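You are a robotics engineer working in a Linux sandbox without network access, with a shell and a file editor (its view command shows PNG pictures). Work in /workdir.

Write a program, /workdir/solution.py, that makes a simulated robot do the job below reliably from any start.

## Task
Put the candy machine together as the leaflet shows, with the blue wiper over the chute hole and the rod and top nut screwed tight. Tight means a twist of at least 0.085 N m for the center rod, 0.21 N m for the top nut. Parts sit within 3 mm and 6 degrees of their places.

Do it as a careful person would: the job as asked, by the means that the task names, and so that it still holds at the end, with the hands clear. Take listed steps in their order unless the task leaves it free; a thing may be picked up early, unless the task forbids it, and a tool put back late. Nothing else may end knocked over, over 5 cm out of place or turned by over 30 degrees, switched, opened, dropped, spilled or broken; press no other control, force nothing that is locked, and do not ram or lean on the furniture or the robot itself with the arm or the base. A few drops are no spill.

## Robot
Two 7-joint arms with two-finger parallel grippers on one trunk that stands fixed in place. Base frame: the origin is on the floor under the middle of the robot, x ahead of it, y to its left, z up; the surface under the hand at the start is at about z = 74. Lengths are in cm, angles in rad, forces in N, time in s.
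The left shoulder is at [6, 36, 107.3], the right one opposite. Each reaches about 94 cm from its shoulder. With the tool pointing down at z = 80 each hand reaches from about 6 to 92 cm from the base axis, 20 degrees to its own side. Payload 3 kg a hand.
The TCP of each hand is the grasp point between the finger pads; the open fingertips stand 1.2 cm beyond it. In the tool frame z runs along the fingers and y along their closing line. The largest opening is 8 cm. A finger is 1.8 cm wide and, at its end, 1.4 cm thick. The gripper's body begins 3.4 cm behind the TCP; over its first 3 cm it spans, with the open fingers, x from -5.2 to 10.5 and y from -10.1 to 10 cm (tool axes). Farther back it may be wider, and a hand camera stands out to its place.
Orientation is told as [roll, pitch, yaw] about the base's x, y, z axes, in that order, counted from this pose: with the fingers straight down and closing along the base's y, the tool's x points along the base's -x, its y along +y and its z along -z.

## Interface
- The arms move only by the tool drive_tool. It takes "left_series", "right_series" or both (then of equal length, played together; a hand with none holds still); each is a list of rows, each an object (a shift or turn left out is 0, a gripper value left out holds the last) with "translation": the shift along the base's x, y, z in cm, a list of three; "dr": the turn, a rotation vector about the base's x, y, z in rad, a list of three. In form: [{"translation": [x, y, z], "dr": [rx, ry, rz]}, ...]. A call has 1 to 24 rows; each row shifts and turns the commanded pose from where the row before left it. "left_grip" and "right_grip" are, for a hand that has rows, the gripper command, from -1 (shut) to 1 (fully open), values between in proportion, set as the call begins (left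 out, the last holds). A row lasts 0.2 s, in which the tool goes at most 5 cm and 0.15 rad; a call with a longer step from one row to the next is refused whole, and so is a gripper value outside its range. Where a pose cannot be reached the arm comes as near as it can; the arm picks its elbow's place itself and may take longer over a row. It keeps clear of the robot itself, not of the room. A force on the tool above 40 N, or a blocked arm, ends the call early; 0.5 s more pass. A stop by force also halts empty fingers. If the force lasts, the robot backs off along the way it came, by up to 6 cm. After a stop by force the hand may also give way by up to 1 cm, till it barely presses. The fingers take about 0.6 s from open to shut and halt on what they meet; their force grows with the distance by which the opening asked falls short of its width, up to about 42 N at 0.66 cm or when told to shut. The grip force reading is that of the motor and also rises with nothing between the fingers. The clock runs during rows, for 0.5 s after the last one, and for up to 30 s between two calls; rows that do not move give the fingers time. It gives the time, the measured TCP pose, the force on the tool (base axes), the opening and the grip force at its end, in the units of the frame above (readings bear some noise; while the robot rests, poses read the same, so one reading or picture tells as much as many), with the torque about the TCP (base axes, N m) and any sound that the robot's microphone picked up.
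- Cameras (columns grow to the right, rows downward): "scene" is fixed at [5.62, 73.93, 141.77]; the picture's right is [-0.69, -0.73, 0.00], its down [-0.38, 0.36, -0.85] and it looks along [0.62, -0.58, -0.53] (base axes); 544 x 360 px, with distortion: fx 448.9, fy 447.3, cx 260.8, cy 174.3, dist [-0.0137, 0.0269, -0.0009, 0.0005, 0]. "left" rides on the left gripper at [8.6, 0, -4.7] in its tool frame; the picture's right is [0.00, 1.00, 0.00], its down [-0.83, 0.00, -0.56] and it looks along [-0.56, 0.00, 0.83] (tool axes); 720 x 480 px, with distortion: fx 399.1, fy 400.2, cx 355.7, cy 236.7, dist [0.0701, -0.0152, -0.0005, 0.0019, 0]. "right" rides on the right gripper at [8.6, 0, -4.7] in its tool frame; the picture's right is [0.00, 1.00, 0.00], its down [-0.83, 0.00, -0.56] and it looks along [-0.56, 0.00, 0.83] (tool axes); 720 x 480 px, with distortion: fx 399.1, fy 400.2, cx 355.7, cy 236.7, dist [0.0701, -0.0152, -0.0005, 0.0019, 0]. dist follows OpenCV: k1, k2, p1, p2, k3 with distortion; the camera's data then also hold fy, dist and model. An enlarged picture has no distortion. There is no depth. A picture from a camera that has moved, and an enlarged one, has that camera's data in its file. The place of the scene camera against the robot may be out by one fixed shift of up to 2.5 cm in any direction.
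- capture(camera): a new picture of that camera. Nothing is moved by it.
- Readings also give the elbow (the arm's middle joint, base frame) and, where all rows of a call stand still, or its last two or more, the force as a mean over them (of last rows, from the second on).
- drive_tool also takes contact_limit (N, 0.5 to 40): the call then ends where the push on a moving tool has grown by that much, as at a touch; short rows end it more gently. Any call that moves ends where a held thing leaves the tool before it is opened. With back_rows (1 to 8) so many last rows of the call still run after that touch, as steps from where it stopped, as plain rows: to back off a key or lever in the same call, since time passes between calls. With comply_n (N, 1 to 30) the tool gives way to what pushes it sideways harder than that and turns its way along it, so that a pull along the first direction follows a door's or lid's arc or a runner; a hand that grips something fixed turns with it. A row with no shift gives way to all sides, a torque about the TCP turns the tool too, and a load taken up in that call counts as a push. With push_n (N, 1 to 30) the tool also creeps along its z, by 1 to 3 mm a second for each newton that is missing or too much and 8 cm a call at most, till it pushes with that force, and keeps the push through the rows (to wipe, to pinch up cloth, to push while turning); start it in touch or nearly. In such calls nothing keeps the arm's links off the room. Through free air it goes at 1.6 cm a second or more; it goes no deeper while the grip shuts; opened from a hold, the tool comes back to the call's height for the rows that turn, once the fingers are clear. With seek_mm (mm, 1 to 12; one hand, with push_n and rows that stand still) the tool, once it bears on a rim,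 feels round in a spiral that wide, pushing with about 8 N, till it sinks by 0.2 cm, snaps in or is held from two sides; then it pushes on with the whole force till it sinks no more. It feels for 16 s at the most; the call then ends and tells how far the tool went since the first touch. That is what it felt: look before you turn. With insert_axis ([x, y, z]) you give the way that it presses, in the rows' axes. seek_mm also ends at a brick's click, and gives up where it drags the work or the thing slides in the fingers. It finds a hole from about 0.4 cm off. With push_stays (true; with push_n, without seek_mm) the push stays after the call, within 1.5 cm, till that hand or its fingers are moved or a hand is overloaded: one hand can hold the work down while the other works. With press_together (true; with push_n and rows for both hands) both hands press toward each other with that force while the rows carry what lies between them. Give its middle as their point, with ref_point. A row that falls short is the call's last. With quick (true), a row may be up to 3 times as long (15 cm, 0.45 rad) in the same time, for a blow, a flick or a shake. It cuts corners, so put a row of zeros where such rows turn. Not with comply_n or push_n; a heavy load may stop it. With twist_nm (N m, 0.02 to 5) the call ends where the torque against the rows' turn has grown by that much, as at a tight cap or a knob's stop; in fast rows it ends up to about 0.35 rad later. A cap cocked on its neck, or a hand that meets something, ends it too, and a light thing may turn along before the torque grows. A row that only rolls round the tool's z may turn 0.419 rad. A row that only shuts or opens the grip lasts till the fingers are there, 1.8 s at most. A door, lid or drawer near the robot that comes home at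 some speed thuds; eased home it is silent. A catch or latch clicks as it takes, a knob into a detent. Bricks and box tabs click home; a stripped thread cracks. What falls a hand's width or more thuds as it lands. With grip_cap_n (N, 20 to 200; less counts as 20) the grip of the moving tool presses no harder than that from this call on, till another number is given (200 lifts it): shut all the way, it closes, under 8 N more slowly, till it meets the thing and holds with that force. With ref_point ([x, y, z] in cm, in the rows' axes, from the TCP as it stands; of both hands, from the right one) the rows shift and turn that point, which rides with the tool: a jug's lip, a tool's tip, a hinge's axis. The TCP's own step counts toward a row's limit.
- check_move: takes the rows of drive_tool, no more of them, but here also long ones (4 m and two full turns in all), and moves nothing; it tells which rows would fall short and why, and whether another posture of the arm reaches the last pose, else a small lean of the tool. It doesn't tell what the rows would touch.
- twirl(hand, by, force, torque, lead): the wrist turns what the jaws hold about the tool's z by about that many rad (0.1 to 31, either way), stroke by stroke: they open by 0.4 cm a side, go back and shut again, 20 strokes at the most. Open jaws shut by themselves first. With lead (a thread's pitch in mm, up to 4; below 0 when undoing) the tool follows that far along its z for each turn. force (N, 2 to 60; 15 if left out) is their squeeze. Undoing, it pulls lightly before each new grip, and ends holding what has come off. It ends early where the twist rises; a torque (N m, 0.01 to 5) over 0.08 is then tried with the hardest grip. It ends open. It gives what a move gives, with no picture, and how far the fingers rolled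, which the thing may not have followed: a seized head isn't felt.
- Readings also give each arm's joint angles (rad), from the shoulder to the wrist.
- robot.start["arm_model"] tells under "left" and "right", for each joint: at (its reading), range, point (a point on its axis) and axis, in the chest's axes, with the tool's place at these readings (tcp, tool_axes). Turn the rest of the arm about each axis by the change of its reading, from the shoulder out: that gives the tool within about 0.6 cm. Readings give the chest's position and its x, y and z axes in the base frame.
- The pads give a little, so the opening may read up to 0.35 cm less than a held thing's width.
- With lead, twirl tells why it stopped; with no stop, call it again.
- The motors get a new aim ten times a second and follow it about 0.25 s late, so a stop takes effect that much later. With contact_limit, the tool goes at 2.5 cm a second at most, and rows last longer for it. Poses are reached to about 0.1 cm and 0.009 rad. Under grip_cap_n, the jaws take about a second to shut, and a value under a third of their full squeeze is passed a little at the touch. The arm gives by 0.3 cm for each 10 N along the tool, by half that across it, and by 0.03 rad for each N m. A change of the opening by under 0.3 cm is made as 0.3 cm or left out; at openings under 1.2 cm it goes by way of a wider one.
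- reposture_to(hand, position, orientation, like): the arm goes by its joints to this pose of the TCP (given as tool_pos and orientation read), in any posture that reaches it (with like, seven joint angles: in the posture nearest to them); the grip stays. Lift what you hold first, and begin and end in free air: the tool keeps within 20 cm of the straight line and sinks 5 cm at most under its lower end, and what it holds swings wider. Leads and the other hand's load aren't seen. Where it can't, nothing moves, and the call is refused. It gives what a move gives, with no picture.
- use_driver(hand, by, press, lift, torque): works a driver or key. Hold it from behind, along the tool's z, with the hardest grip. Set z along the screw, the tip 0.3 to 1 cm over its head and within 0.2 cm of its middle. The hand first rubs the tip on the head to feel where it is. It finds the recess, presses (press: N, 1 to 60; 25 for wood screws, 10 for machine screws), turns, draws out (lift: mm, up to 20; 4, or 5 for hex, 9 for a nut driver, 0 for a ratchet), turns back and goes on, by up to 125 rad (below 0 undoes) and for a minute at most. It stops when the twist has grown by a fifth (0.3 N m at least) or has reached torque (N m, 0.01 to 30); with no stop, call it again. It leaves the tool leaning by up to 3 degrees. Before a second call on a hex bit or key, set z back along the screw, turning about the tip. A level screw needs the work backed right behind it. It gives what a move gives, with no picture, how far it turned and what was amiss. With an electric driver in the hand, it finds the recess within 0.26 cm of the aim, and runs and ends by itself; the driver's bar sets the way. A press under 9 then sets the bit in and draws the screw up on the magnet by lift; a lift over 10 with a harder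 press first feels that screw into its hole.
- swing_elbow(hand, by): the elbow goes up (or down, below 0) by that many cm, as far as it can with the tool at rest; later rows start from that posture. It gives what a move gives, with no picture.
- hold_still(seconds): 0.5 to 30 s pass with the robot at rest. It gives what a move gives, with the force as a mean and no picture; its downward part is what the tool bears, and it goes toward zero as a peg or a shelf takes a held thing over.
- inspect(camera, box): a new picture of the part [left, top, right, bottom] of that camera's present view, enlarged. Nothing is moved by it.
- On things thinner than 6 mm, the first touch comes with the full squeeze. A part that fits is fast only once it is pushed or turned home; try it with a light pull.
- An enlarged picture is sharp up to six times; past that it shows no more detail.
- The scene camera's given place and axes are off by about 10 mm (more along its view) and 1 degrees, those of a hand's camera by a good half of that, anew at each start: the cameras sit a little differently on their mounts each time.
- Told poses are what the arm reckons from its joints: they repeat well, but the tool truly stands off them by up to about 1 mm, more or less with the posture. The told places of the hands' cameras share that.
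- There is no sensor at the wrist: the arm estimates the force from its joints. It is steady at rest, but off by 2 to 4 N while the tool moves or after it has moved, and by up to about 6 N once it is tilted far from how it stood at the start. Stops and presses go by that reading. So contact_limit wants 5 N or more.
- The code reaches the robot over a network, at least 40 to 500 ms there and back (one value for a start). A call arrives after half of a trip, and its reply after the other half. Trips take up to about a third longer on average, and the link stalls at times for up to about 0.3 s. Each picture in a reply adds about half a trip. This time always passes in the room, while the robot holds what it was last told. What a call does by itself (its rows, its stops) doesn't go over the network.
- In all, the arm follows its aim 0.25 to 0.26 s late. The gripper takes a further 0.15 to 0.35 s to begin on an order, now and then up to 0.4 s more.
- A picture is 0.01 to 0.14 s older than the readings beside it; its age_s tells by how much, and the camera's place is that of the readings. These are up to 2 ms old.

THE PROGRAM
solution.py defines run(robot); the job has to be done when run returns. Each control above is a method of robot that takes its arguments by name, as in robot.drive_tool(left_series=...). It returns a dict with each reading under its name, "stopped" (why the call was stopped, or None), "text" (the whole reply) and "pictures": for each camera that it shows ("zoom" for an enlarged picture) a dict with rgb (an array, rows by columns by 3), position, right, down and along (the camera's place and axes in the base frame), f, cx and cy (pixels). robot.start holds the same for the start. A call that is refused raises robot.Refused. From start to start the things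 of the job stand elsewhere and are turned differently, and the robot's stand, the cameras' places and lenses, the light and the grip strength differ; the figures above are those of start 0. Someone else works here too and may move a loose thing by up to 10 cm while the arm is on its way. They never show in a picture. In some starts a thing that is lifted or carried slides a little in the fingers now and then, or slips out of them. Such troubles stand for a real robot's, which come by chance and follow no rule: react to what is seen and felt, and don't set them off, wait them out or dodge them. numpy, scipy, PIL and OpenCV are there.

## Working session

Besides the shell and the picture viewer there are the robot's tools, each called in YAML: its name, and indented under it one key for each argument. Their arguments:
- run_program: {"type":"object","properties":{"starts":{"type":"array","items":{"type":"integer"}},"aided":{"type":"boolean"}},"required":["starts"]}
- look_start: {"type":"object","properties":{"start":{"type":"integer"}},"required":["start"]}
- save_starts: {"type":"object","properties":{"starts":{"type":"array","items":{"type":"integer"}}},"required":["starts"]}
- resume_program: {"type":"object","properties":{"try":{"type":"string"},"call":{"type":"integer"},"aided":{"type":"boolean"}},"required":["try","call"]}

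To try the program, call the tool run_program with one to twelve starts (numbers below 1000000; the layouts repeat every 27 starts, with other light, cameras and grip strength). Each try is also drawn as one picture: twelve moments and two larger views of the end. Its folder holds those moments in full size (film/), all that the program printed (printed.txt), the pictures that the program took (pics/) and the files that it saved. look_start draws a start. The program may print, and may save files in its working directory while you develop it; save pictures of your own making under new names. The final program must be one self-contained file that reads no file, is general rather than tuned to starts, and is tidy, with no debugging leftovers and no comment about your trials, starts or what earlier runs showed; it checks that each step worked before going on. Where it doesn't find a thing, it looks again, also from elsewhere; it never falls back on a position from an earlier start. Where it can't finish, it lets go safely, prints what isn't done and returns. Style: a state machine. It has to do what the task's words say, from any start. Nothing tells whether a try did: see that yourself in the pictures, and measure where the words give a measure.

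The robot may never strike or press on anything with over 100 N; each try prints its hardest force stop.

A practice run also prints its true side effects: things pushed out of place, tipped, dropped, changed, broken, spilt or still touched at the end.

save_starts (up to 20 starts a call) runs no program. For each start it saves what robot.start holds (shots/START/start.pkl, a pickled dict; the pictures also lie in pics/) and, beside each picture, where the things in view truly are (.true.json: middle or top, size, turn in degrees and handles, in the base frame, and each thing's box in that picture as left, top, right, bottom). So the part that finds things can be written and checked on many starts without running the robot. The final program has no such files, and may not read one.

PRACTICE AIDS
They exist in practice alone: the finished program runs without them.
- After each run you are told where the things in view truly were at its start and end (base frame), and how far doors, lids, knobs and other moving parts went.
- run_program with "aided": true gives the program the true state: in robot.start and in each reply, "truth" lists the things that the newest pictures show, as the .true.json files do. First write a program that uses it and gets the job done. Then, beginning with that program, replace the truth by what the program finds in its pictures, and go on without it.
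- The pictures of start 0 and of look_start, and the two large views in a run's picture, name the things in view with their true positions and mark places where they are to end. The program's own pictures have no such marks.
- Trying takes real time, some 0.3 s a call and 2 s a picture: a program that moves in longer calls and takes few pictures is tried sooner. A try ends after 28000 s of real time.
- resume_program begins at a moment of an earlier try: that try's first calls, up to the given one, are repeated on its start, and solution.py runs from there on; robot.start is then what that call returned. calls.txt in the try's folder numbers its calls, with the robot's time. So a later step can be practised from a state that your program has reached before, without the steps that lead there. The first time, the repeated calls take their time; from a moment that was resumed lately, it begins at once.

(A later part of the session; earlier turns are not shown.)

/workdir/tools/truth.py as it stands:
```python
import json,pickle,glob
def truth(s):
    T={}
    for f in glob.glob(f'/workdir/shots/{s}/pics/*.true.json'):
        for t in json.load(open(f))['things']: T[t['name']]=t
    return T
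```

```bash
cd /workdir; cat src/g_find.py src/h_crew.py src/i_work.py
```

```text
# ---------------------------------------------------------------- finding things by their colour

CELL = 0.25


class Chart:
    """A level grid in some frame, onto which views are laid as if all lay at one height."""

    def __init__(self, frame, x0, x1, y0, y1):
        self.frame = frame
        x, y = np.meshgrid(np.arange(x0, x1, CELL), np.arange(y0, y1, CELL), indexing='ij')
        self.cells = np.stack([x, y, 0 * x], -1)

    def laid(self, view, layer, height):
        """A layer of the view's size as it lies on the grid."""
        pixels = view.project(apply(self.frame @ lift(height), self.cells)).astype(np.float32)
        return cv2.remap(layer.astype(np.float32), pixels, None, cv2.INTER_LINEAR)


def ring_mean(values, inner, outer):
    reach = int(outer / CELL) + 1
    distance = CELL * np.hypot(*np.mgrid[-reach:reach + 1, -reach:reach + 1])
    kernel = ((distance >= inner) & (distance <= outer)).astype(np.float32)
    return cv2.filter2D(values, -1, kernel / kernel.sum(), borderType=cv2.BORDER_CONSTANT)


def machine_guesses(view, table):
    """Poses of the machine that the red in a view suggests."""
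    chart = Chart(lift(table), 15, 105, -85, 85)
    red = np.clip((view.tones[..., 0] - 0.3) / 0.3, 0, 1) * view.free()
    layers = [chart.laid(view, red, z) for z in (0.6, 4.5, 9)]
    score = sum(ring_mean(layer, 0, 5.6) for layer in layers) / 3
    if score.max() < 0.5:
        return []
    centre = chart.cells.reshape(-1, 3)[score.argmax()] + table * UP
    tongue = ring_mean(layers[0], 0, 3.0)
    yaws = bearing(view.eye - centre) + rad(np.arange(-110, 111, 2))
    cells = np.round(((centre + SEAT_X * np.array([heading(yaw) for yaw in yaws])) - chart.cells[0, 0]) / CELL)
    red = tongue[tuple(np.clip(cells[:, :2].astype(int), 0, np.array(tongue.shape) - 1).T)]
    return [pose(centre) @ spin(yaws[np.convolve(red, np.hanning(15), 'same').argmax()])]


def unlike_wood(view):
    return ((view.tones / [0.08, 0.13, 0.5]) ** 2).sum(-1)


def tinted(view, colour):
    """For each pixel, how much more it is like a colour than like wood."""
    colour = np.array(colour)
    off = (((view.tones - colour) / (0.25 * abs(colour) + [0.1, 0.1, 0.4])) ** 2).sum(-1)
    return 1 / (1 + np.exp(np.minimum(off - np.minimum(unlike_wood(view), 7), 30)))


def table_bounds(room, views):
    """How far the table is seen to reach from the machine: back, front, left and right."""
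    chart = Chart(room.machine, -45, 45, -90, 90)
    frees = [view.free(solid.corners for solid in room.solids()) for view in views]
    seen = sum(chart.laid(view, free, 0) for view, free in zip(views, frees))
    blueness = sum(chart.laid(view, free * view.tones[..., 1], 0) for view, free in zip(views, frees))
    blueness = np.where(seen > 0.5, blueness / np.maximum(seen, 0.5), np.nan)
    x, y = chart.cells[:, 0, 0], chart.cells[0, :, 1]
    bounds = []
    for places, lines in ((x, blueness[:, abs(y) < 50]), (y, blueness[abs(x) < 18].T)):
        profile = np.array([np.nanpercentile(line, 20) if np.isfinite(line).sum() > 20 else 9 for line in lines])
        for outward in (-1, 1):
            before = np.maximum(np.roll(profile, 4 * outward), np.median(profile[abs(places) < 20]))
            edges = (profile > before + 0.09) & (outward * places > 16)
            bounds.append(outward * float(abs(places[edges]).min(initial=places[-1])))
    return tuple(bounds)


def patches(room, views, part, radius, height, count=4):
    """Scores and places, best first, of patches of the part's colour and size on the table."""
    chart = Chart(room.machine, *room.bounds)
    hulls = [solid.corners for solid in room.solids(part)]
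    low, high = np.reshape(room.bounds, (2, 2)).T
    total, weight = 0.0, 0.25
    for view in views:
        ground = apply(inverse(room.machine), view.at_height(np.mgrid[:view.size[0], :view.size[1]].T, room.table))
        free = view.free(hulls) * ((ground[..., :2] > low + 0.5) & (ground[..., :2] < high - 0.5)).all(-1)
        tint = tinted(view, part.patch.colour)
        layers = (tint * free, np.maximum(tint, 0.7 * (unlike_wood(view) > 7)) * free, free)
        tint, alien, free = (chart.laid(view, layer, height) for layer in layers)
        seen = ring_mean(free, 0, radius)
        score = ring_mean(tint, 0, radius) / np.maximum(seen, 0.3)
        for inner, outer, share in ((radius + 0.5, radius + 1.7, 0.7), (radius + 1.7, radius + 5, 0.2)):
            score -= share * ring_mean(alien, inner, outer) / np.maximum(ring_mean(free, inner, outer), 0.3)
        total, weight = total + seen * score, weight + seen
    score, found = total / weight, []
    while len(found) < count and score.max() > 0.1:
        best = chart.cells.reshape(-1, 3)[score.argmax()]
        found.append((float(score.max()), apply(room.machine, best + height * UP)))
        score[norm(chart.cells - best, axis=-1) < radius + 2] = 0
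    return found


def resting(room, part, point, rotation):
    """The pose of a part that lies so turned with its patch over a point."""
    T = pose(rotation=rotation)
    shift = point - apply(T, part.patch.centre)
    shift[2] = room.table + BOARD_Z / 2 - apply(T, part.points())[:, 2].min()
    return pose(shift) @ T


def recognise(room, part, point, views):
    """The best fit of a part round a patch: lying flat or leaning, upright or upside down."""
    yaws = np.arange(12) * np.pi / 6 if part.turns == 1 else [0.0]
    spread = (1.0, 1.0, 0.6, 0.16, 0.16, np.pi / len(yaws) / part.turns if part.turns else 0.001)
    leans = [0.32 * heading(a) for a in np.arange(7) * 2 * np.pi / 7]
    fits = []
    for flip, tilts in itertools.product((0, np.pi), ([0 * UP], leans)):
        guesses = [resting(room, part, point, turn(tilt) @ turn(UP * yaw) @ turn([flip, 0, 0]))
                   for tilt in tilts for yaw in yaws]
        fit = search_among(part.shape, guesses, views, spread)
        fits.append(refine(part.shape, fit.pose, views, (0.15, 0.08)))
        if fits[-1].support > 0.82 and part.name != 'nut':
            break
    return best_fit(fits)


# ---------------------------------------------------------------- moving and looking about

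class Trouble(Exception):
    """A step did not work out."""


TABLE_GUESS = 74.0


class Crew:
    """Both hands in the room: takes them from place to place and lets them look."""

    def __init__(self, robot):
        self.robot = robot
        self.hands = [Hand(robot, 'left'), Hand(robot, 'right')]
        self.room = Room()

    def home(self, hand, yaw=rad(25)):
        side = np.sign(hand.shoulder[1])
        return tool_pose(hand.shoulder + [35, -2 * side, 5], -side * yaw, 0.2)

    def park(self, hand):
        if norm((hand.pose - self.home(hand))[:3, 3]) > 1:
            self.go(hand, self.home(hand))

    def go(self, hand, target, load=None):
        """Takes a hand to a pose by a free way; tells whether there was one."""
        corners = plan_route(hand, self.room, target, load)
        if corners is None or not hand.can_follow(corners):
            return False
        stopped = hand.follow(corners)
        if stopped:
            raise Trouble(f'the {hand.side} hand was stopped on its way: {stopped}')
        if hand.elbow_swing() > rad(20) and hand.posture(target)[1] > 0.5:
            hand.own_move('swing_elbow', by=20)
            hand.move(target)
        return True

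    def take_turn(self, hand):
        for other in self.hands:
            if other is not hand:
                self.park(other)

    def go_to_best(self, options, load=None):
        """Goes to the first of the planned tool poses that can be reached."""
        for option in options[:12]:
            self.take_turn(option.hand)
            if self.go(option.hand, option.tool, load):
                return option
        raise Trouble('no way leads to the next place')

    def face(self, point, distance, slant, unlike=(), part=None, hands=None):
        """Brings a camera to look at a point and gives its hand."""
        return self.go_to_best(plan_views(hands or self.hands, self.room, point, distance, slant, unlike, part)).hand

    def put_machine(self, T):
        self.room.machine = pose(T[:3, 3]) @ spin(bearing(T[:3, 0]))
        self.room.put_leaflet(self.room.machine @ pose([-9, 0, 0]), 40)

    def find_machine(self):
        for yaw, hand in itertools.product(rad([25, -15, 60, -50]), self.hands):
            hand.move(self.home(hand, yaw))
            for guess in machine_guesses(hand.look(), TABLE_GUESS):
                if self.measure_machine(guess):
                    return
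                self.park(hand)
        raise Trouble('the base is nowhere to be seen')

    def measure_machine(self, guess):
        self.put_machine(guess)
        hand = self.face(apply(guess, [2, 0, 6]), 36, rad(30))
        guess = (machine_guesses(hand.look(), TABLE_GUESS) or [guess])[0]
        views = [hand.look(apply(guess, [2, 0, 6]), 24)]
        fit = search(MACHINE, guess, views, (2, 2, 2, 0.02, 0.02, 0.2), 8000, grain=1.5)
        if fit.support < 0.45:
            return False
        self.put_machine(fit.pose)
        middle = apply(fit.pose, [2, 0, 7])
        views.append(self.face(middle, 24, rad(30), [views[0].eye], hands=[hand]).look(middle, 20))
        fit = refine(MACHINE, self.room.machine, views, (0.5, 0.3, 0.15, 0.08), (2, 2, 2, 0.002, 0.002, 0.2))
        self.put_machine(fit.pose)
        return fit.support > 0.5

    def sweep(self, sides=(38, 15, -15, -38), ahead=3.0):
        """Wide views of the table at these places beside the machine."""
        return [self.face(apply(self.room.machine, [ahead, side, 0]), 38, rad(20)).look(screens=self.room.screens()[:1])
                for side in sides]

    def find_leaflet(self, views):
        T = self.room.machine
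        fit = search(leaflet_shape(), T @ pose([-10.5, 0, 0]), views, (2, 15, 0.1, 0.002, 0.002, 0.1), 8000,
                     grain=2.5, axes=T[:3, :3])
        if fit.support > 0.45:
            self.room.put_leaflet(pose([*fit.pose[:2, 3], T[2, 3]]) @ spin(bearing(fit.pose[:3, 0])), LEAFLET_HALF + 0.3)

    def close_views(self, part, point, count):
        """Enlarged views of a place from several sides."""
        views = []
        for _ in range(count):
            hand = self.face(point, 22 + part.size(), rad(30), [view.eye for view in views], part)
            views.append(hand.look(point, part.size() + 3.5, self.room.screens(part)))
        return views

    def find_part(self, part, wide_views):
        """Looks closely at the likely patches; tells whether one of them was the part."""
        part.pose = None
        for _, point in patches(self.room, wide_views, part, part.patch.radius, part.patch.centre[2] + 0.7):
            middle = apply(resting(self.room, part, point, np.eye(3)), part.shape.middle)
            fit = recognise(self.room, part, point, self.close_views(part, middle, 2))
            if fit.support > 0.5:
                part.pose = fit.pose
                return True
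        return False


# ---------------------------------------------------------------- handling the parts

TOUCH = 7.0
SLIDE = (0.4, 0.04, 0.4, 0.02, 0.15, 0.05)


class Worker(Crew):
    """Picks parts up and fits them. hold is the pose of the held part in the tool frame."""

    def __init__(self, robot):
        super().__init__(robot)
        self.hand = self.hold = None

    def held_pose(self):
        return self.hand.measured @ self.hold

    def tool_for(self, place):
        return place @ inverse(self.hold)

    def pick(self, part):
        for hand in self.hands:
            hand.set_width(opening_for(part))
        grasps = plan_grasps(self.hands, self.room, part)
        if not grasps:
            raise Trouble(f'no grasp suits the {part.name}')
        near = self.go_to_best([g._replace(tool=shifted(g.tool, STANDOFF * way_out(g.tool))) for g in grasps])
        hand = self.hand = near.hand
        self.hold = inverse(shifted(near.tool, -STANDOFF * way_out(near.tool))) @ part.pose
        view = hand.look(part.middle(), part.size() + 2, self.room.screens(part))
        fit = refine(part.shape, part.pose, [view], spread=(0.1, 0.1, 0.05, 0.02, 0.02, 0.05))
        if fit.support < 0.45:
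            raise Trouble(f'the {part.name} is no longer where it was')
        part.pose = fit.pose
        if hand.move(self.tool_for(part.pose), 0.5, contact_limit=TOUCH):
            hand.move(near.tool, 1.0)
            raise Trouble(f'the fingers touched something on their way to the {part.name}')
        self.hold = inverse(hand.measured) @ part.pose
        hand.set_width(0, grip_cap_n=part.grip.force)
        if abs(hand.width - part.grip.width + 0.1) > 0.4:
            raise Trouble(f'the fingers missed the {part.name}')
        hand.shift(2.5 * (part.pose[:3, 2] if part.name == 'rod' else UP), 0.4, contact_limit=15)
        hand.shift(4 * UP, 1.5)
        self.sight_load(part)

    def sight_load(self, part):
        """Finds how the part sits in the fingers."""
        hand = self.hand
        view = hand.look(apply(self.held_pose(), part.shape.middle), part.size() + 1)
        fit = search(part.shape, self.held_pose(), [view], SLIDE, 1500, grain=0.5, axes=hand.measured[:3, :3])
        if fit.support < 0.4:
            raise Trouble(f'the {part.name} is not in the fingers as it should be')
        part.pose, self.hold = fit.pose, inverse(hand.measured) @ fit.pose

    def sight_machine(self, part):
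        """Measures the machine anew from where the hand is, so that the camera's errors cancel."""
        room, hand = self.room, self.hand
        screens = room.screens()[1:]
        post, tip = (FITTED_ROD, 21.5) if room.part('rod').placed else (MACHINE, 11.5)
        views = [hand.look(apply(room.machine, [2, 0, 7]), 20, screens),
                 hand.look(apply(room.machine, tip * UP), 6, screens)]
        fit = refine([MACHINE, post], room.machine, views, (0.3, 0.15, 0.08, 0.05), (0.3, 0.3, 0.1, 0.002, 0.002, 0.02))
        if fit.support < 0.4:
            raise Trouble('the base is no longer where it was')
        return fit.pose

    def carry(self, part):
        """Takes the part over its seat, and gives the seat's pose."""
        holds = np.array([spin(yaw) for yaw in YAWS[seatings(part)]]) @ inverse(self.hold)
        costs = place_cost(self.hand, self.room, part, holds)
        over = part.above + 3.5 - part.seat[2, 3]
        options = [Grasp(cost, self.hand, shifted(self.room.machine @ part.seat @ hold, over * UP))
                   for cost, hold in zip(costs, holds) if np.isfinite(cost)]
        tool = self.go_to_best(sorted(options, key=lambda option: option.cost), part).tool
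        seat = inverse(self.room.machine) @ shifted(tool, -over * UP) @ self.hold
        self.sight_load(part)
        return self.sight_machine(part) @ seat

    def lower(self, part, seat):
        """Lowers the part over each close fit and into its seat."""
        hand = self.hand

        def tool_at(height):
            return self.tool_for(shifted(seat, (height - part.seat[2, 3]) * UP))

        hand.move(tool_at(part.above), 1.0)
        for gate in part.gates:
            if hand.move(tool_at(gate + 0.3), 0.4, contact_limit=TOUCH):
                break
            hand.settle(tool_at(gate + 0.3))
            if hand.shift(-min(0.8, gate + 0.5 - part.seat[2, 3]) * UP, 0.1, contact_limit=TOUCH):
                break
        else:
            depth = (self.held_pose() - seat)[2, 3]
            hand.shift(-(depth - 0.2) * UP, 0.3, contact_limit=TOUCH) or hand.shift(-0.7 * UP, 0.05, contact_limit=TOUCH)
        return (self.held_pose() - seat)[2, 3]

    def let_go(self, part):
        hand = self.hand
        part.pose = self.held_pose()
        hand.set_width(part.grip.width + 1.0)
        hand.shift(STANDOFF * way_out(hand.pose), 1.0)

    def check_seat(self, part):
        room = self.room
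        views = [self.hand.look(part.middle(), part.size() + 2, room.screens(part))]
        fit = refine(part.shape, part.pose, views, spread=(0.2, 0.2, 0.3, 0.05, 0.05, 0.1))
        part.pose, part.placed = fit.pose, True
        return fit
```

```bash
cd /workdir; cat exp/common.py exp/e4.py exp/e8.py; cat tools/dev.py; ls tools runs shots; cat /tmp/t2.py
```

```text
import pickle, time, functools, traceback
np.set_printoptions(precision=3,suppress=True,linewidth=200)
_n=[0]; LOG=open('log.txt','w'); _depth=[0]; _room=[None]
def log(*a): print(*a,file=LOG,flush=True)
def keep(name,view,items=(),gamma=0.7):
    im=(255*(view.rgb[:,:,::-1]/255.)**gamma).astype(np.uint8).copy()
    for k,(shape,T) in enumerate(items):
        for u,v in view.project(apply(T,view.sight(shape,T).points)): cv2.circle(im,(int(u*16),int(v*16)),20,[(0,255,0),(255,0,255),(255,255,0),(0,255,255)][k%4],-1,cv2.LINE_AA,4)
    cv2.imwrite(f'k{view.n:03d}_{name}.jpg',im)
def show(T): return f"{T[:3,3].round(3)} lean {np.degrees(lean_of(T)):.1f}@{np.degrees(bearing(T[:3,2])):.0f} yaw {np.degrees(bearing(T[:3,0])):.1f}"
def aimed(hand,X,dist,yaw,slant):
    R=tool_pose([0,0,0],yaw,CAMERA_SLANT-slant); C=R@hand.mount
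    return pose(np.array(X)-dist*C[:3,2]-C[:3,3])@R
def _name(shape):
    if isinstance(shape,list): shape=shape[0]
    if shape is MACHINE: return 'machine'
    if shape is FITTED_ROD: return 'fittedrod'
    for p in _room[0].parts:
        if p.shape is shape: return p.name
    return 'other'
_look=Hand.look
def look(self,point=None,size=None,screens=()):
    v=_look(self,point,size,screens); _n[0]+=1; v.n=_n[0]
    pickle.dump(dict(png=cv2.imencode('.png',v.rgb)[1],wide=point is None,f=v.f,cx=v.centre[0],cy=v.centre[1],camera=v.camera,tool=self.measured,width=self.width,side=self.side,
        screens=[(_name(s),T) for s,T in screens],machine=_room[0].machine,poses={p.name:p.pose for p in _room[0].parts},point=point),open(f'v{v.n:03d}.pkl','wb'))
    return v
Hand.look=look
def _fitlog(fn,isrec=False):
    @functools.wraps(fn)
    def w(*a,**k):
        _depth[0]+=1; t=time.process_time()
        try: fit=fn(*a,**k)
        finally: _depth[0]-=1
        if _depth[0]==0:
            shapes,guess,views=(a[1].shape,None,a[3]) if isrec else a[:3]
            if hasattr(views[0],'n'):
                d='' if guess is None or np.ndim(guess)!=2 else f'd {(fit.pose-guess)[:3,3].round(3)} r {np.degrees(turn_of(fit.pose@inverse(guess))).round(1)}'
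                log(f'  {fn.__name__} {_name(shapes)} v{[v.n for v in views]} s={fit.support:.2f} {show(fit.pose)} {d} ({time.process_time()-t:.1f}s)')
                pickle.dump(dict(name=_name(shapes),fn=fn.__name__,guess=a[2] if isrec else guess,fit=fit.pose,support=fit.support,views=[v.n for v in views]),open(f'f{views[-1].n:03d}_{fn.__name__}.pkl','wb'))
                for s,v in paired(shapes,views): keep(_name(s),v,[(s,fit.pose)])
        return fit
    return w
refine=_fitlog(refine); search=_fitlog(search); recognise=_fitlog(recognise,True); search_among=_fitlog(search_among)
_drive=Hand.drive; _own=Hand.own_move
def _state(h): return f"t={h.reply['t']:.0f} at {h.measured[:3,3].round(2)} w={h.width:.2f} F={h.force.round(1)} M={h.torque.round(2)}"
def drive(self,path,**k):
    r=_drive(self,path,**k)
    if k or r or self.width<7.5: log(f'    {self.side[0]} drive{len(path)} {k or ""} {_state(self)} off {(self.measured-path[-1])[:3,3].round(2)}',(r or '')[:110])
    return r
def own_move(self,control,**k):
    r=_own(self,control,**k); log(f'    {self.side[0]} {control} {k} {_state(self)} stopped={r["stopped"]} |',[l for l in r['text'].split('\n') if not l.startswith(('left','right','chest','t:'))]); return r
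Hand.drive=drive; Hand.own_move=own_move
def _steplog(cls,name):
    fn=getattr(cls,name)
    def w(self,*a,**k):
        _room[0]=self.room; log(name,*[x.name for x in a if isinstance(x,Part)])
        try: return fn(self,*a,**k)
        except Trouble as e: log('  TROUBLE in',name,e); raise
    setattr(cls,name,w)
for _c in (Crew,Worker):
    for _m in list(vars(_c)):
        if callable(vars(_c)[_m]) and _m not in ('__init__','home','park','go','take_turn','go_to_best','face','put_machine','held_pose','tool_for','close_views','sight_load','sight_machine'): _steplog(_c,_m)
_go=Crew.go
def go(self,hand,target,load=None):
    r=_go(self,hand,target,load); ly=lean_and_yaw(target)
    log(f'    {hand.side[0]} go {r} {target[:3,3].round(1)} lean {np.degrees(norm(ly[0])):.0f} yaw {np.degrees(ly[1]):.0f} off {norm((hand.measured-target)[:3,3]):.2f} swing {np.degrees(hand.elbow_swing()):.0f} j={hand.joints.round(1)}'); return r
Crew.go=go
def begin(robot):
    c=Worker(robot); _room[0]=c.room
    for h in c.hands:
        h.move(shifted(h.pose,UP*max(0,110-h.pose[2,3]))); h.move(c.home(h))
        s=h.calibrate(); h.set_width(8); log(h.side,'cal',round(s,2),h.mount[:3,3])
    c.find_machine()
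    return c
def survey(c,names=('wiper','lid','globe','dish','wheel','gear','rod','nut')):
    V=c.sweep(); c.find_leaflet(V); c.room.bounds=table_bounds(c.room,V); log(c.room.bounds)
    for n in names: c.find_part(c.room.part(n),V)
def save_state(c,name):
    pickle.dump(dict(machine=c.room.machine,leaflet=[(inverse(s.into),s.half) for s in c.room.leaflet],bounds=c.room.bounds,parts={p.name:(p.pose,p.placed,p.seat) for p in c.room.parts},mounts=[h.mount for h in c.hands],lens=[h.lens for h in c.hands],shoulder=[h.shoulder for h in c.hands],
       hand=c.hand and c.hand.side,hold=c.hold),open(name+'.state','wb')); log('STATE',name,'t',c.hands[0].reply['t'],c.hands[1].reply['t'])
def resume(robot):
    import base64
    S=pickle.loads(base64.b64decode(STATE)); c=Worker.__new__(Worker); c.robot=robot; c.room=Room(); _room[0]=c.room; c.hands=[]
    r=robot.hold_still(seconds=0.5)
    for k,side in enumerate(('left','right')):
        h=Hand.__new__(Hand); h.robot=robot; h.side=side; h.shoulder=S['shoulder'][k]; h.mount=S['mounts'][k]; h.lens=S['lens'][k]; h.middle_yaw=rad(-45 if k==0 else 45); h.note(r); h.pose=h.measured; c.hands.append(h)
    c.room.machine=S['machine']; c.room.bounds=S['bounds']
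    c.room.leaflet=[block(T,*np.c_[-half,half].ravel()) for T,half in S['leaflet']]
    for p in c.room.parts: p.pose,p.placed,p.seat=S['parts'][p.name]
    c.hand={'left':c.hands[0],'right':c.hands[1],None:None}[S['hand']]; c.hold=S['hold']
    return c
def run(robot):
    c=begin(robot); survey(c); save_state(c,'survey')
    for p in c.room.parts[:3]:
        c.pick(p); seat=c.carry(p); log('seat',show(seat)); d=c.lower(p,seat); log('depth',d)
        if d>0.3: return
        c.let_go(p); c.check_seat(p); log('rel',show(inverse(c.room.machine)@p.pose))
        if p.name=='gear': w=c.room.part('wheel'); w.seat=lift(7.8)@spin(bearing((inverse(c.room.machine)@p.pose)[:3,0]))
        save_state(c,p.name)
    p=c.room.part('rod'); c.pick(p); seat=c.carry(p); log('seat',show(seat)); save_state(c,'rodhover'); pickle.dump(seat,open('seat.pkl','wb'))
def about(c,axis_point,angle,n,drop=0):
    h=c.hand
    return [pose(axis_point-UP*drop*k/n)@spin(angle*k/n)@pose(-axis_point)@h.pose for k in range(1,n+1)]
def tr(c):
    r=c.robot.capture(camera='left')
    T=r['truth']; T=T['things'] if isinstance(T,dict) and 'things' in T else T
    if isinstance(T,dict): T=[t for v in T.values() for t in (v['things'] if isinstance(v,dict) else v)]
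    return [(t['name'][:12],t['yaw'],t['centre']) for t in T if t['name'] in ('center rod','candy machine base')]
def turnby(c,angle,step,**k):
    h=c.hand; y0=lean_and_yaw(h.measured)[1]; j=h.joints[6]; r=_drive(h,about(c,h.pose[:3,3],angle,int(np.ceil(abs(angle)/step))),**k)
    log(f'turn {angle} step {step} {k} -> {h.joints[6]-j:.2f} Mz={h.torque[2]:.2f} F={h.force.round(1)}',(r or '')[:90])
def run(robot):
    c=resume(robot); p=c.room.part('rod'); h=c.hand; T0=h.pose
    try: log(tr(c))
    except Exception as e: log(e, str(robot.capture(camera='left')['truth'])[:600]); return
    h.set_width(2.6)
    for step in (0.4,0.13):
        for tw in (0.03,0.05,0.08):
            h.move(T0@spin(-1.5)); turnby(c,-2.5,step,twist_nm=tw)
    T1=tool_pose(T0[:3,3],rad(-20+60),rad(-15))
    for tw in (0.04,0.06,0.08,0.11):
        h.move(T1); turnby(c,-2.1,0.13,twist_nm=tw)
    h.move(T0); h.set_width(0,grip_cap_n=200); turnby(c,1.5,0.1); h.set_width(2.3); log(tr(c))
    for tw in (0.05,0.05,0.085,0.085,0.12,0.12,0.16,0.2,0.3):
        h.move(T0@spin(-1.2)); h.set_width(0,grip_cap_n=200); turnby(c,-1.2 if tw>0.05 else -2.3,0.05 if tw>0.05 else 0.1,twist_nm=tw); h.set_width(2.3); log(tr(c))
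    for tw in (0.05,0.085,0.12,0.16,0.2):
        h.move(T0); h.set_width(0,grip_cap_n=200); turnby(c,0.7,0.04,twist_nm=tw); h.set_width(2.3); log(tr(c))
import glob, pickle, sys, time
sys.path.insert(0,'/workdir/tools')
for _f in sorted(glob.glob('/workdir/src/*.py')): exec(compile(open(_f).read(),_f,'exec'))
from sheet import sheet
np.set_printoptions(precision=3,suppress=True,linewidth=200)
def load(f): return pickle.load(open(f,'rb'))
def draw(view,items,gamma=0.7):
    im=(255*(view.rgb[:,:,::-1]/255.)**gamma).astype(np.uint8).copy()
    for k,(shape,T) in enumerate(items):
        for u,v in view.project(apply(T,view.sight(shape,T).points)): cv2.circle(im,(int(u*16),int(v*16)),22,[(0,255,0),(255,0,255),(255,255,0),(0,255,255)][k%4],-1,cv2.LINE_AA,4)
    return im
def shapefit(make,p0,groups,reaches=(0.3,0.15,0.08,0.05,0.04),fixed=(),slack=(0.1,0.002),poseprior=(1,1,1,1,1,1),verbose=True):
    """groups: list of [T, [views], (extra args)]; each view gets its own small slack"""
    names=[k for k in p0 if k not in fixed]; p=dict(p0)
    Ts=[g[0].copy() for g in groups]; V=[(gi,v) for gi,g in enumerate(groups) for v in g[1]]
    D=[np.zeros(6) for _ in V]
    from scipy.spatial import cKDTree
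    for reach in reaches:
        mk=lambda q,v:(make(q,v.width) if hasattr(v,'width') and make.__code__.co_argcount>1 else make(q))
        M=[]; cache={}
        for vi,(gi,v) in enumerate(V):
            key=getattr(v,'width',0) if make.__code__.co_argcount>1 else 0
            if key not in cache: cache[key]=(mk(p,v),[mk({**p,k:p[k]+1e-4},v) for k in names])
            sh,ds=cache[key]
            T=nudged(Ts[gi],D[vi],sh.middle); s=v.sight(sh,T)
            if not len(s.points): continue
            eye=apply(inverse(T),v.eye); allp=sh.edges(eye)[0]; idx=cKDTree(allp).query(s.points)[1]
            dP=[]
            for d in ds:
                q=d.edges(eye)[0]
                dP.append((q[idx]-allp[idx])/1e-4 if len(q)==len(allp) else (q[cKDTree(q).query(s.points)[1]]-s.points)/1e-4*0)
            W=apply(T,s.points); px,n=picture_normals(v,W,s.tangents@T[:3,:3].T)
            span=max(3,reach*v.scale(apply(T,sh.middle))); off,st=v.edges_near(px,n,span)
            sl=np.stack([((v.project(W+1e-3*d)-px)*n).sum(1) for d in np.eye(3)],1)/1e-3
            Jp=np.c_[sl,np.cross(W-apply(T,sh.middle),sl)]
            J=np.zeros((len(W),len(names)+6*len(Ts)+6*len(V)))
            for i in range(len(names)): J[:,i]=(dP[i]@T[:3,:3].T*sl).sum(1)
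            o=len(names); J[:,o+6*gi:o+6*gi+6]=Jp; o+=6*len(Ts); J[:,o+6*vi:o+6*vi+6]=Jp
            M.append((J,off,st,span))
        x=np.zeros(M[0][0].shape[1])
        pr=np.r_[np.full(len(names),1/0.3),np.tile(1/np.array(poseprior,float),len(Ts)),np.tile(np.r_[[1/slack[0]]*3,[1/slack[1]]*3]*3,len(V))]
        x0=np.r_[np.zeros(len(x)-6*len(V)),-np.concatenate(D)]
        for w in (0.7,0.5,0.35,0.25,0.18,0.18):
            A=[np.diag(pr)];b=[pr*x0]
            for J,off,st,span in M:
                g=off-(J@x)[:,None]; ww=st/(1+(g/(w*span))**2)**2; k=np.arange(len(g)),ww.argmax(1); ww=np.sqrt(ww[k])/(w*span)
                A.append(J*ww[:,None]); b.append(off[k]*ww)
            A=np.concatenate(A); x=np.linalg.lstsq(A,np.concatenate(b),rcond=None)[0]
        for i,k in enumerate(names): p[k]+=x[i]
        o=len(names)
        for gi in range(len(Ts)): Ts[gi]=nudged(Ts[gi],x[o+6*gi:o+6*gi+6],sh.middle)
        o+=6*len(Ts)
        for vi in range(len(V)): D[vi]=D[vi]+x[o+6*vi:o+6*vi+6]
    sd=np.sqrt(np.diag(np.linalg.inv(A.T@A)))
    if verbose: print(' '.join(f'{k}={p[k]:.3f}({sd[i]:.3f})' for i,k in enumerate(names)))
    return p,Ts,[(v,mk(p,v),nudged(Ts[gi],D[vi],sh.middle)) for vi,(gi,v) in enumerate(V)],np.array(D)
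MOUNT0=NOMINAL_MOUNT
from truth import truth
NAMES=dict(gear='drive gear',wheel='portion wheel',wiper='wiper',rod='center rod',globe='globe',lid='globe lid',nut='top nut',dish='catch dish')
class FakeRobot:
    def __init__(s,n): s.start=load(f'/workdir/shots/{n}/start.pkl')
def true_room(n):
    T=truth(n); room=Room()
    b=T.get('candy machine base',dict(centre=[70.8,5.2,80.5],yaw=-90)); yaw=rad(b['yaw']-90)
    room.machine=pose(np.r_[b['centre'][:2],74]-3.2*heading(yaw))@spin(yaw)
    L=T.get('candy machine leaflet'); y=apply(inverse(room.machine),L['centre'])[1] if L else 0; room.bounds=(-31,22,-55,65)
    room.put_leaflet(room.machine@pose([-10.9,y,0]),21.3 if L else 24)
    for p in room.parts:
        t=T[NAMES[p.name]]; p.pose=pose(np.array(t['centre'])-p.shape.middle)@spin(rad(t['yaw']))
        if p.name=='wiper': p.pose=p.pose@spin(-np.pi/2)@pose([-1.55,0,0])
    return room
def sview(f):
    d=load(f); v=View(d,d['camera'],[(fingers_shape(d['width']),d['tool']),(MACHINE,d['machine'])]); v.d=d
    v.filled=cv2.morphologyEx((v.rgb.sum(-1)>0).astype(np.float32),cv2.MORPH_CLOSE,np.ones((5,5),np.uint8)); return v
def vload(run,n):
    d=load(f'{run}/v{n:03d}.pkl'); d['rgb']=cv2.imdecode(d['png'],1); room=Room(); sh={p.name:p.shape for p in room.parts}; sh['machine']=MACHINE
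    v=View(d,d['camera'],[(fingers_shape(d['width']),d['tool'])]+[(sh[k],T) for k,T in d['screens']]); v.d=d
    if d['wide']: v.filled=cv2.morphologyEx((v.rgb.sum(-1)>0).astype(np.float32),cv2.MORPH_CLOSE,np.ones((5,5),np.uint8))
    return v
def show(T): return f"{T[:3,3].round(3)} lean {np.degrees(lean_of(T)):.1f}@{np.degrees(bearing(T[:3,2])):.0f} yaw {np.degrees(bearing(T[:3,0])):.1f}"
runs:
003_start0
004_start0
005_start0
006_start0
006_start11
006_start4
007_start0
008_start0
008_start1
008_start6
009_start0
009_start1
010_start14
010_start2
010_start20
011_start14
012_start14
013_start14
014_start14
015_start14
016_start14

shots:
0
1
10
11
12
13
14
15
16
17
18
19
2
20
21
22
23
24
25
26
3
4
5
6
7
8
9

tools:
ba0.py
build.sh
cal.pkl
col.py
dev.py
fing.py
fing2.py
fing3.py
geo1.py
geo2.py
geo3.py
lib0.py
py
resume.sh
sheet.py
truth.py
from dev import *
for n in range(27):
    room=true_room(n); hands=[Hand(FakeRobot(n),s) for s in ('left','right')]; out=[]
    for p in room.parts:
        G=plan_grasps(hands,room,p)
        if G:
            g=G[0]; H=inverse(p.pose)@g.tool; out.append(f"{p.name[:3]} {g.hand.side[0]}{np.degrees(np.arcsin(H[2,0])):3.0f} {g.cost:4.1f}")
        else: out.append(p.name[:3]+'  NONE    ')
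        p.pose=room.machine@p.seat; p.placed=True
    print('%2d'%n,'|'.join(out),flush=True)
```

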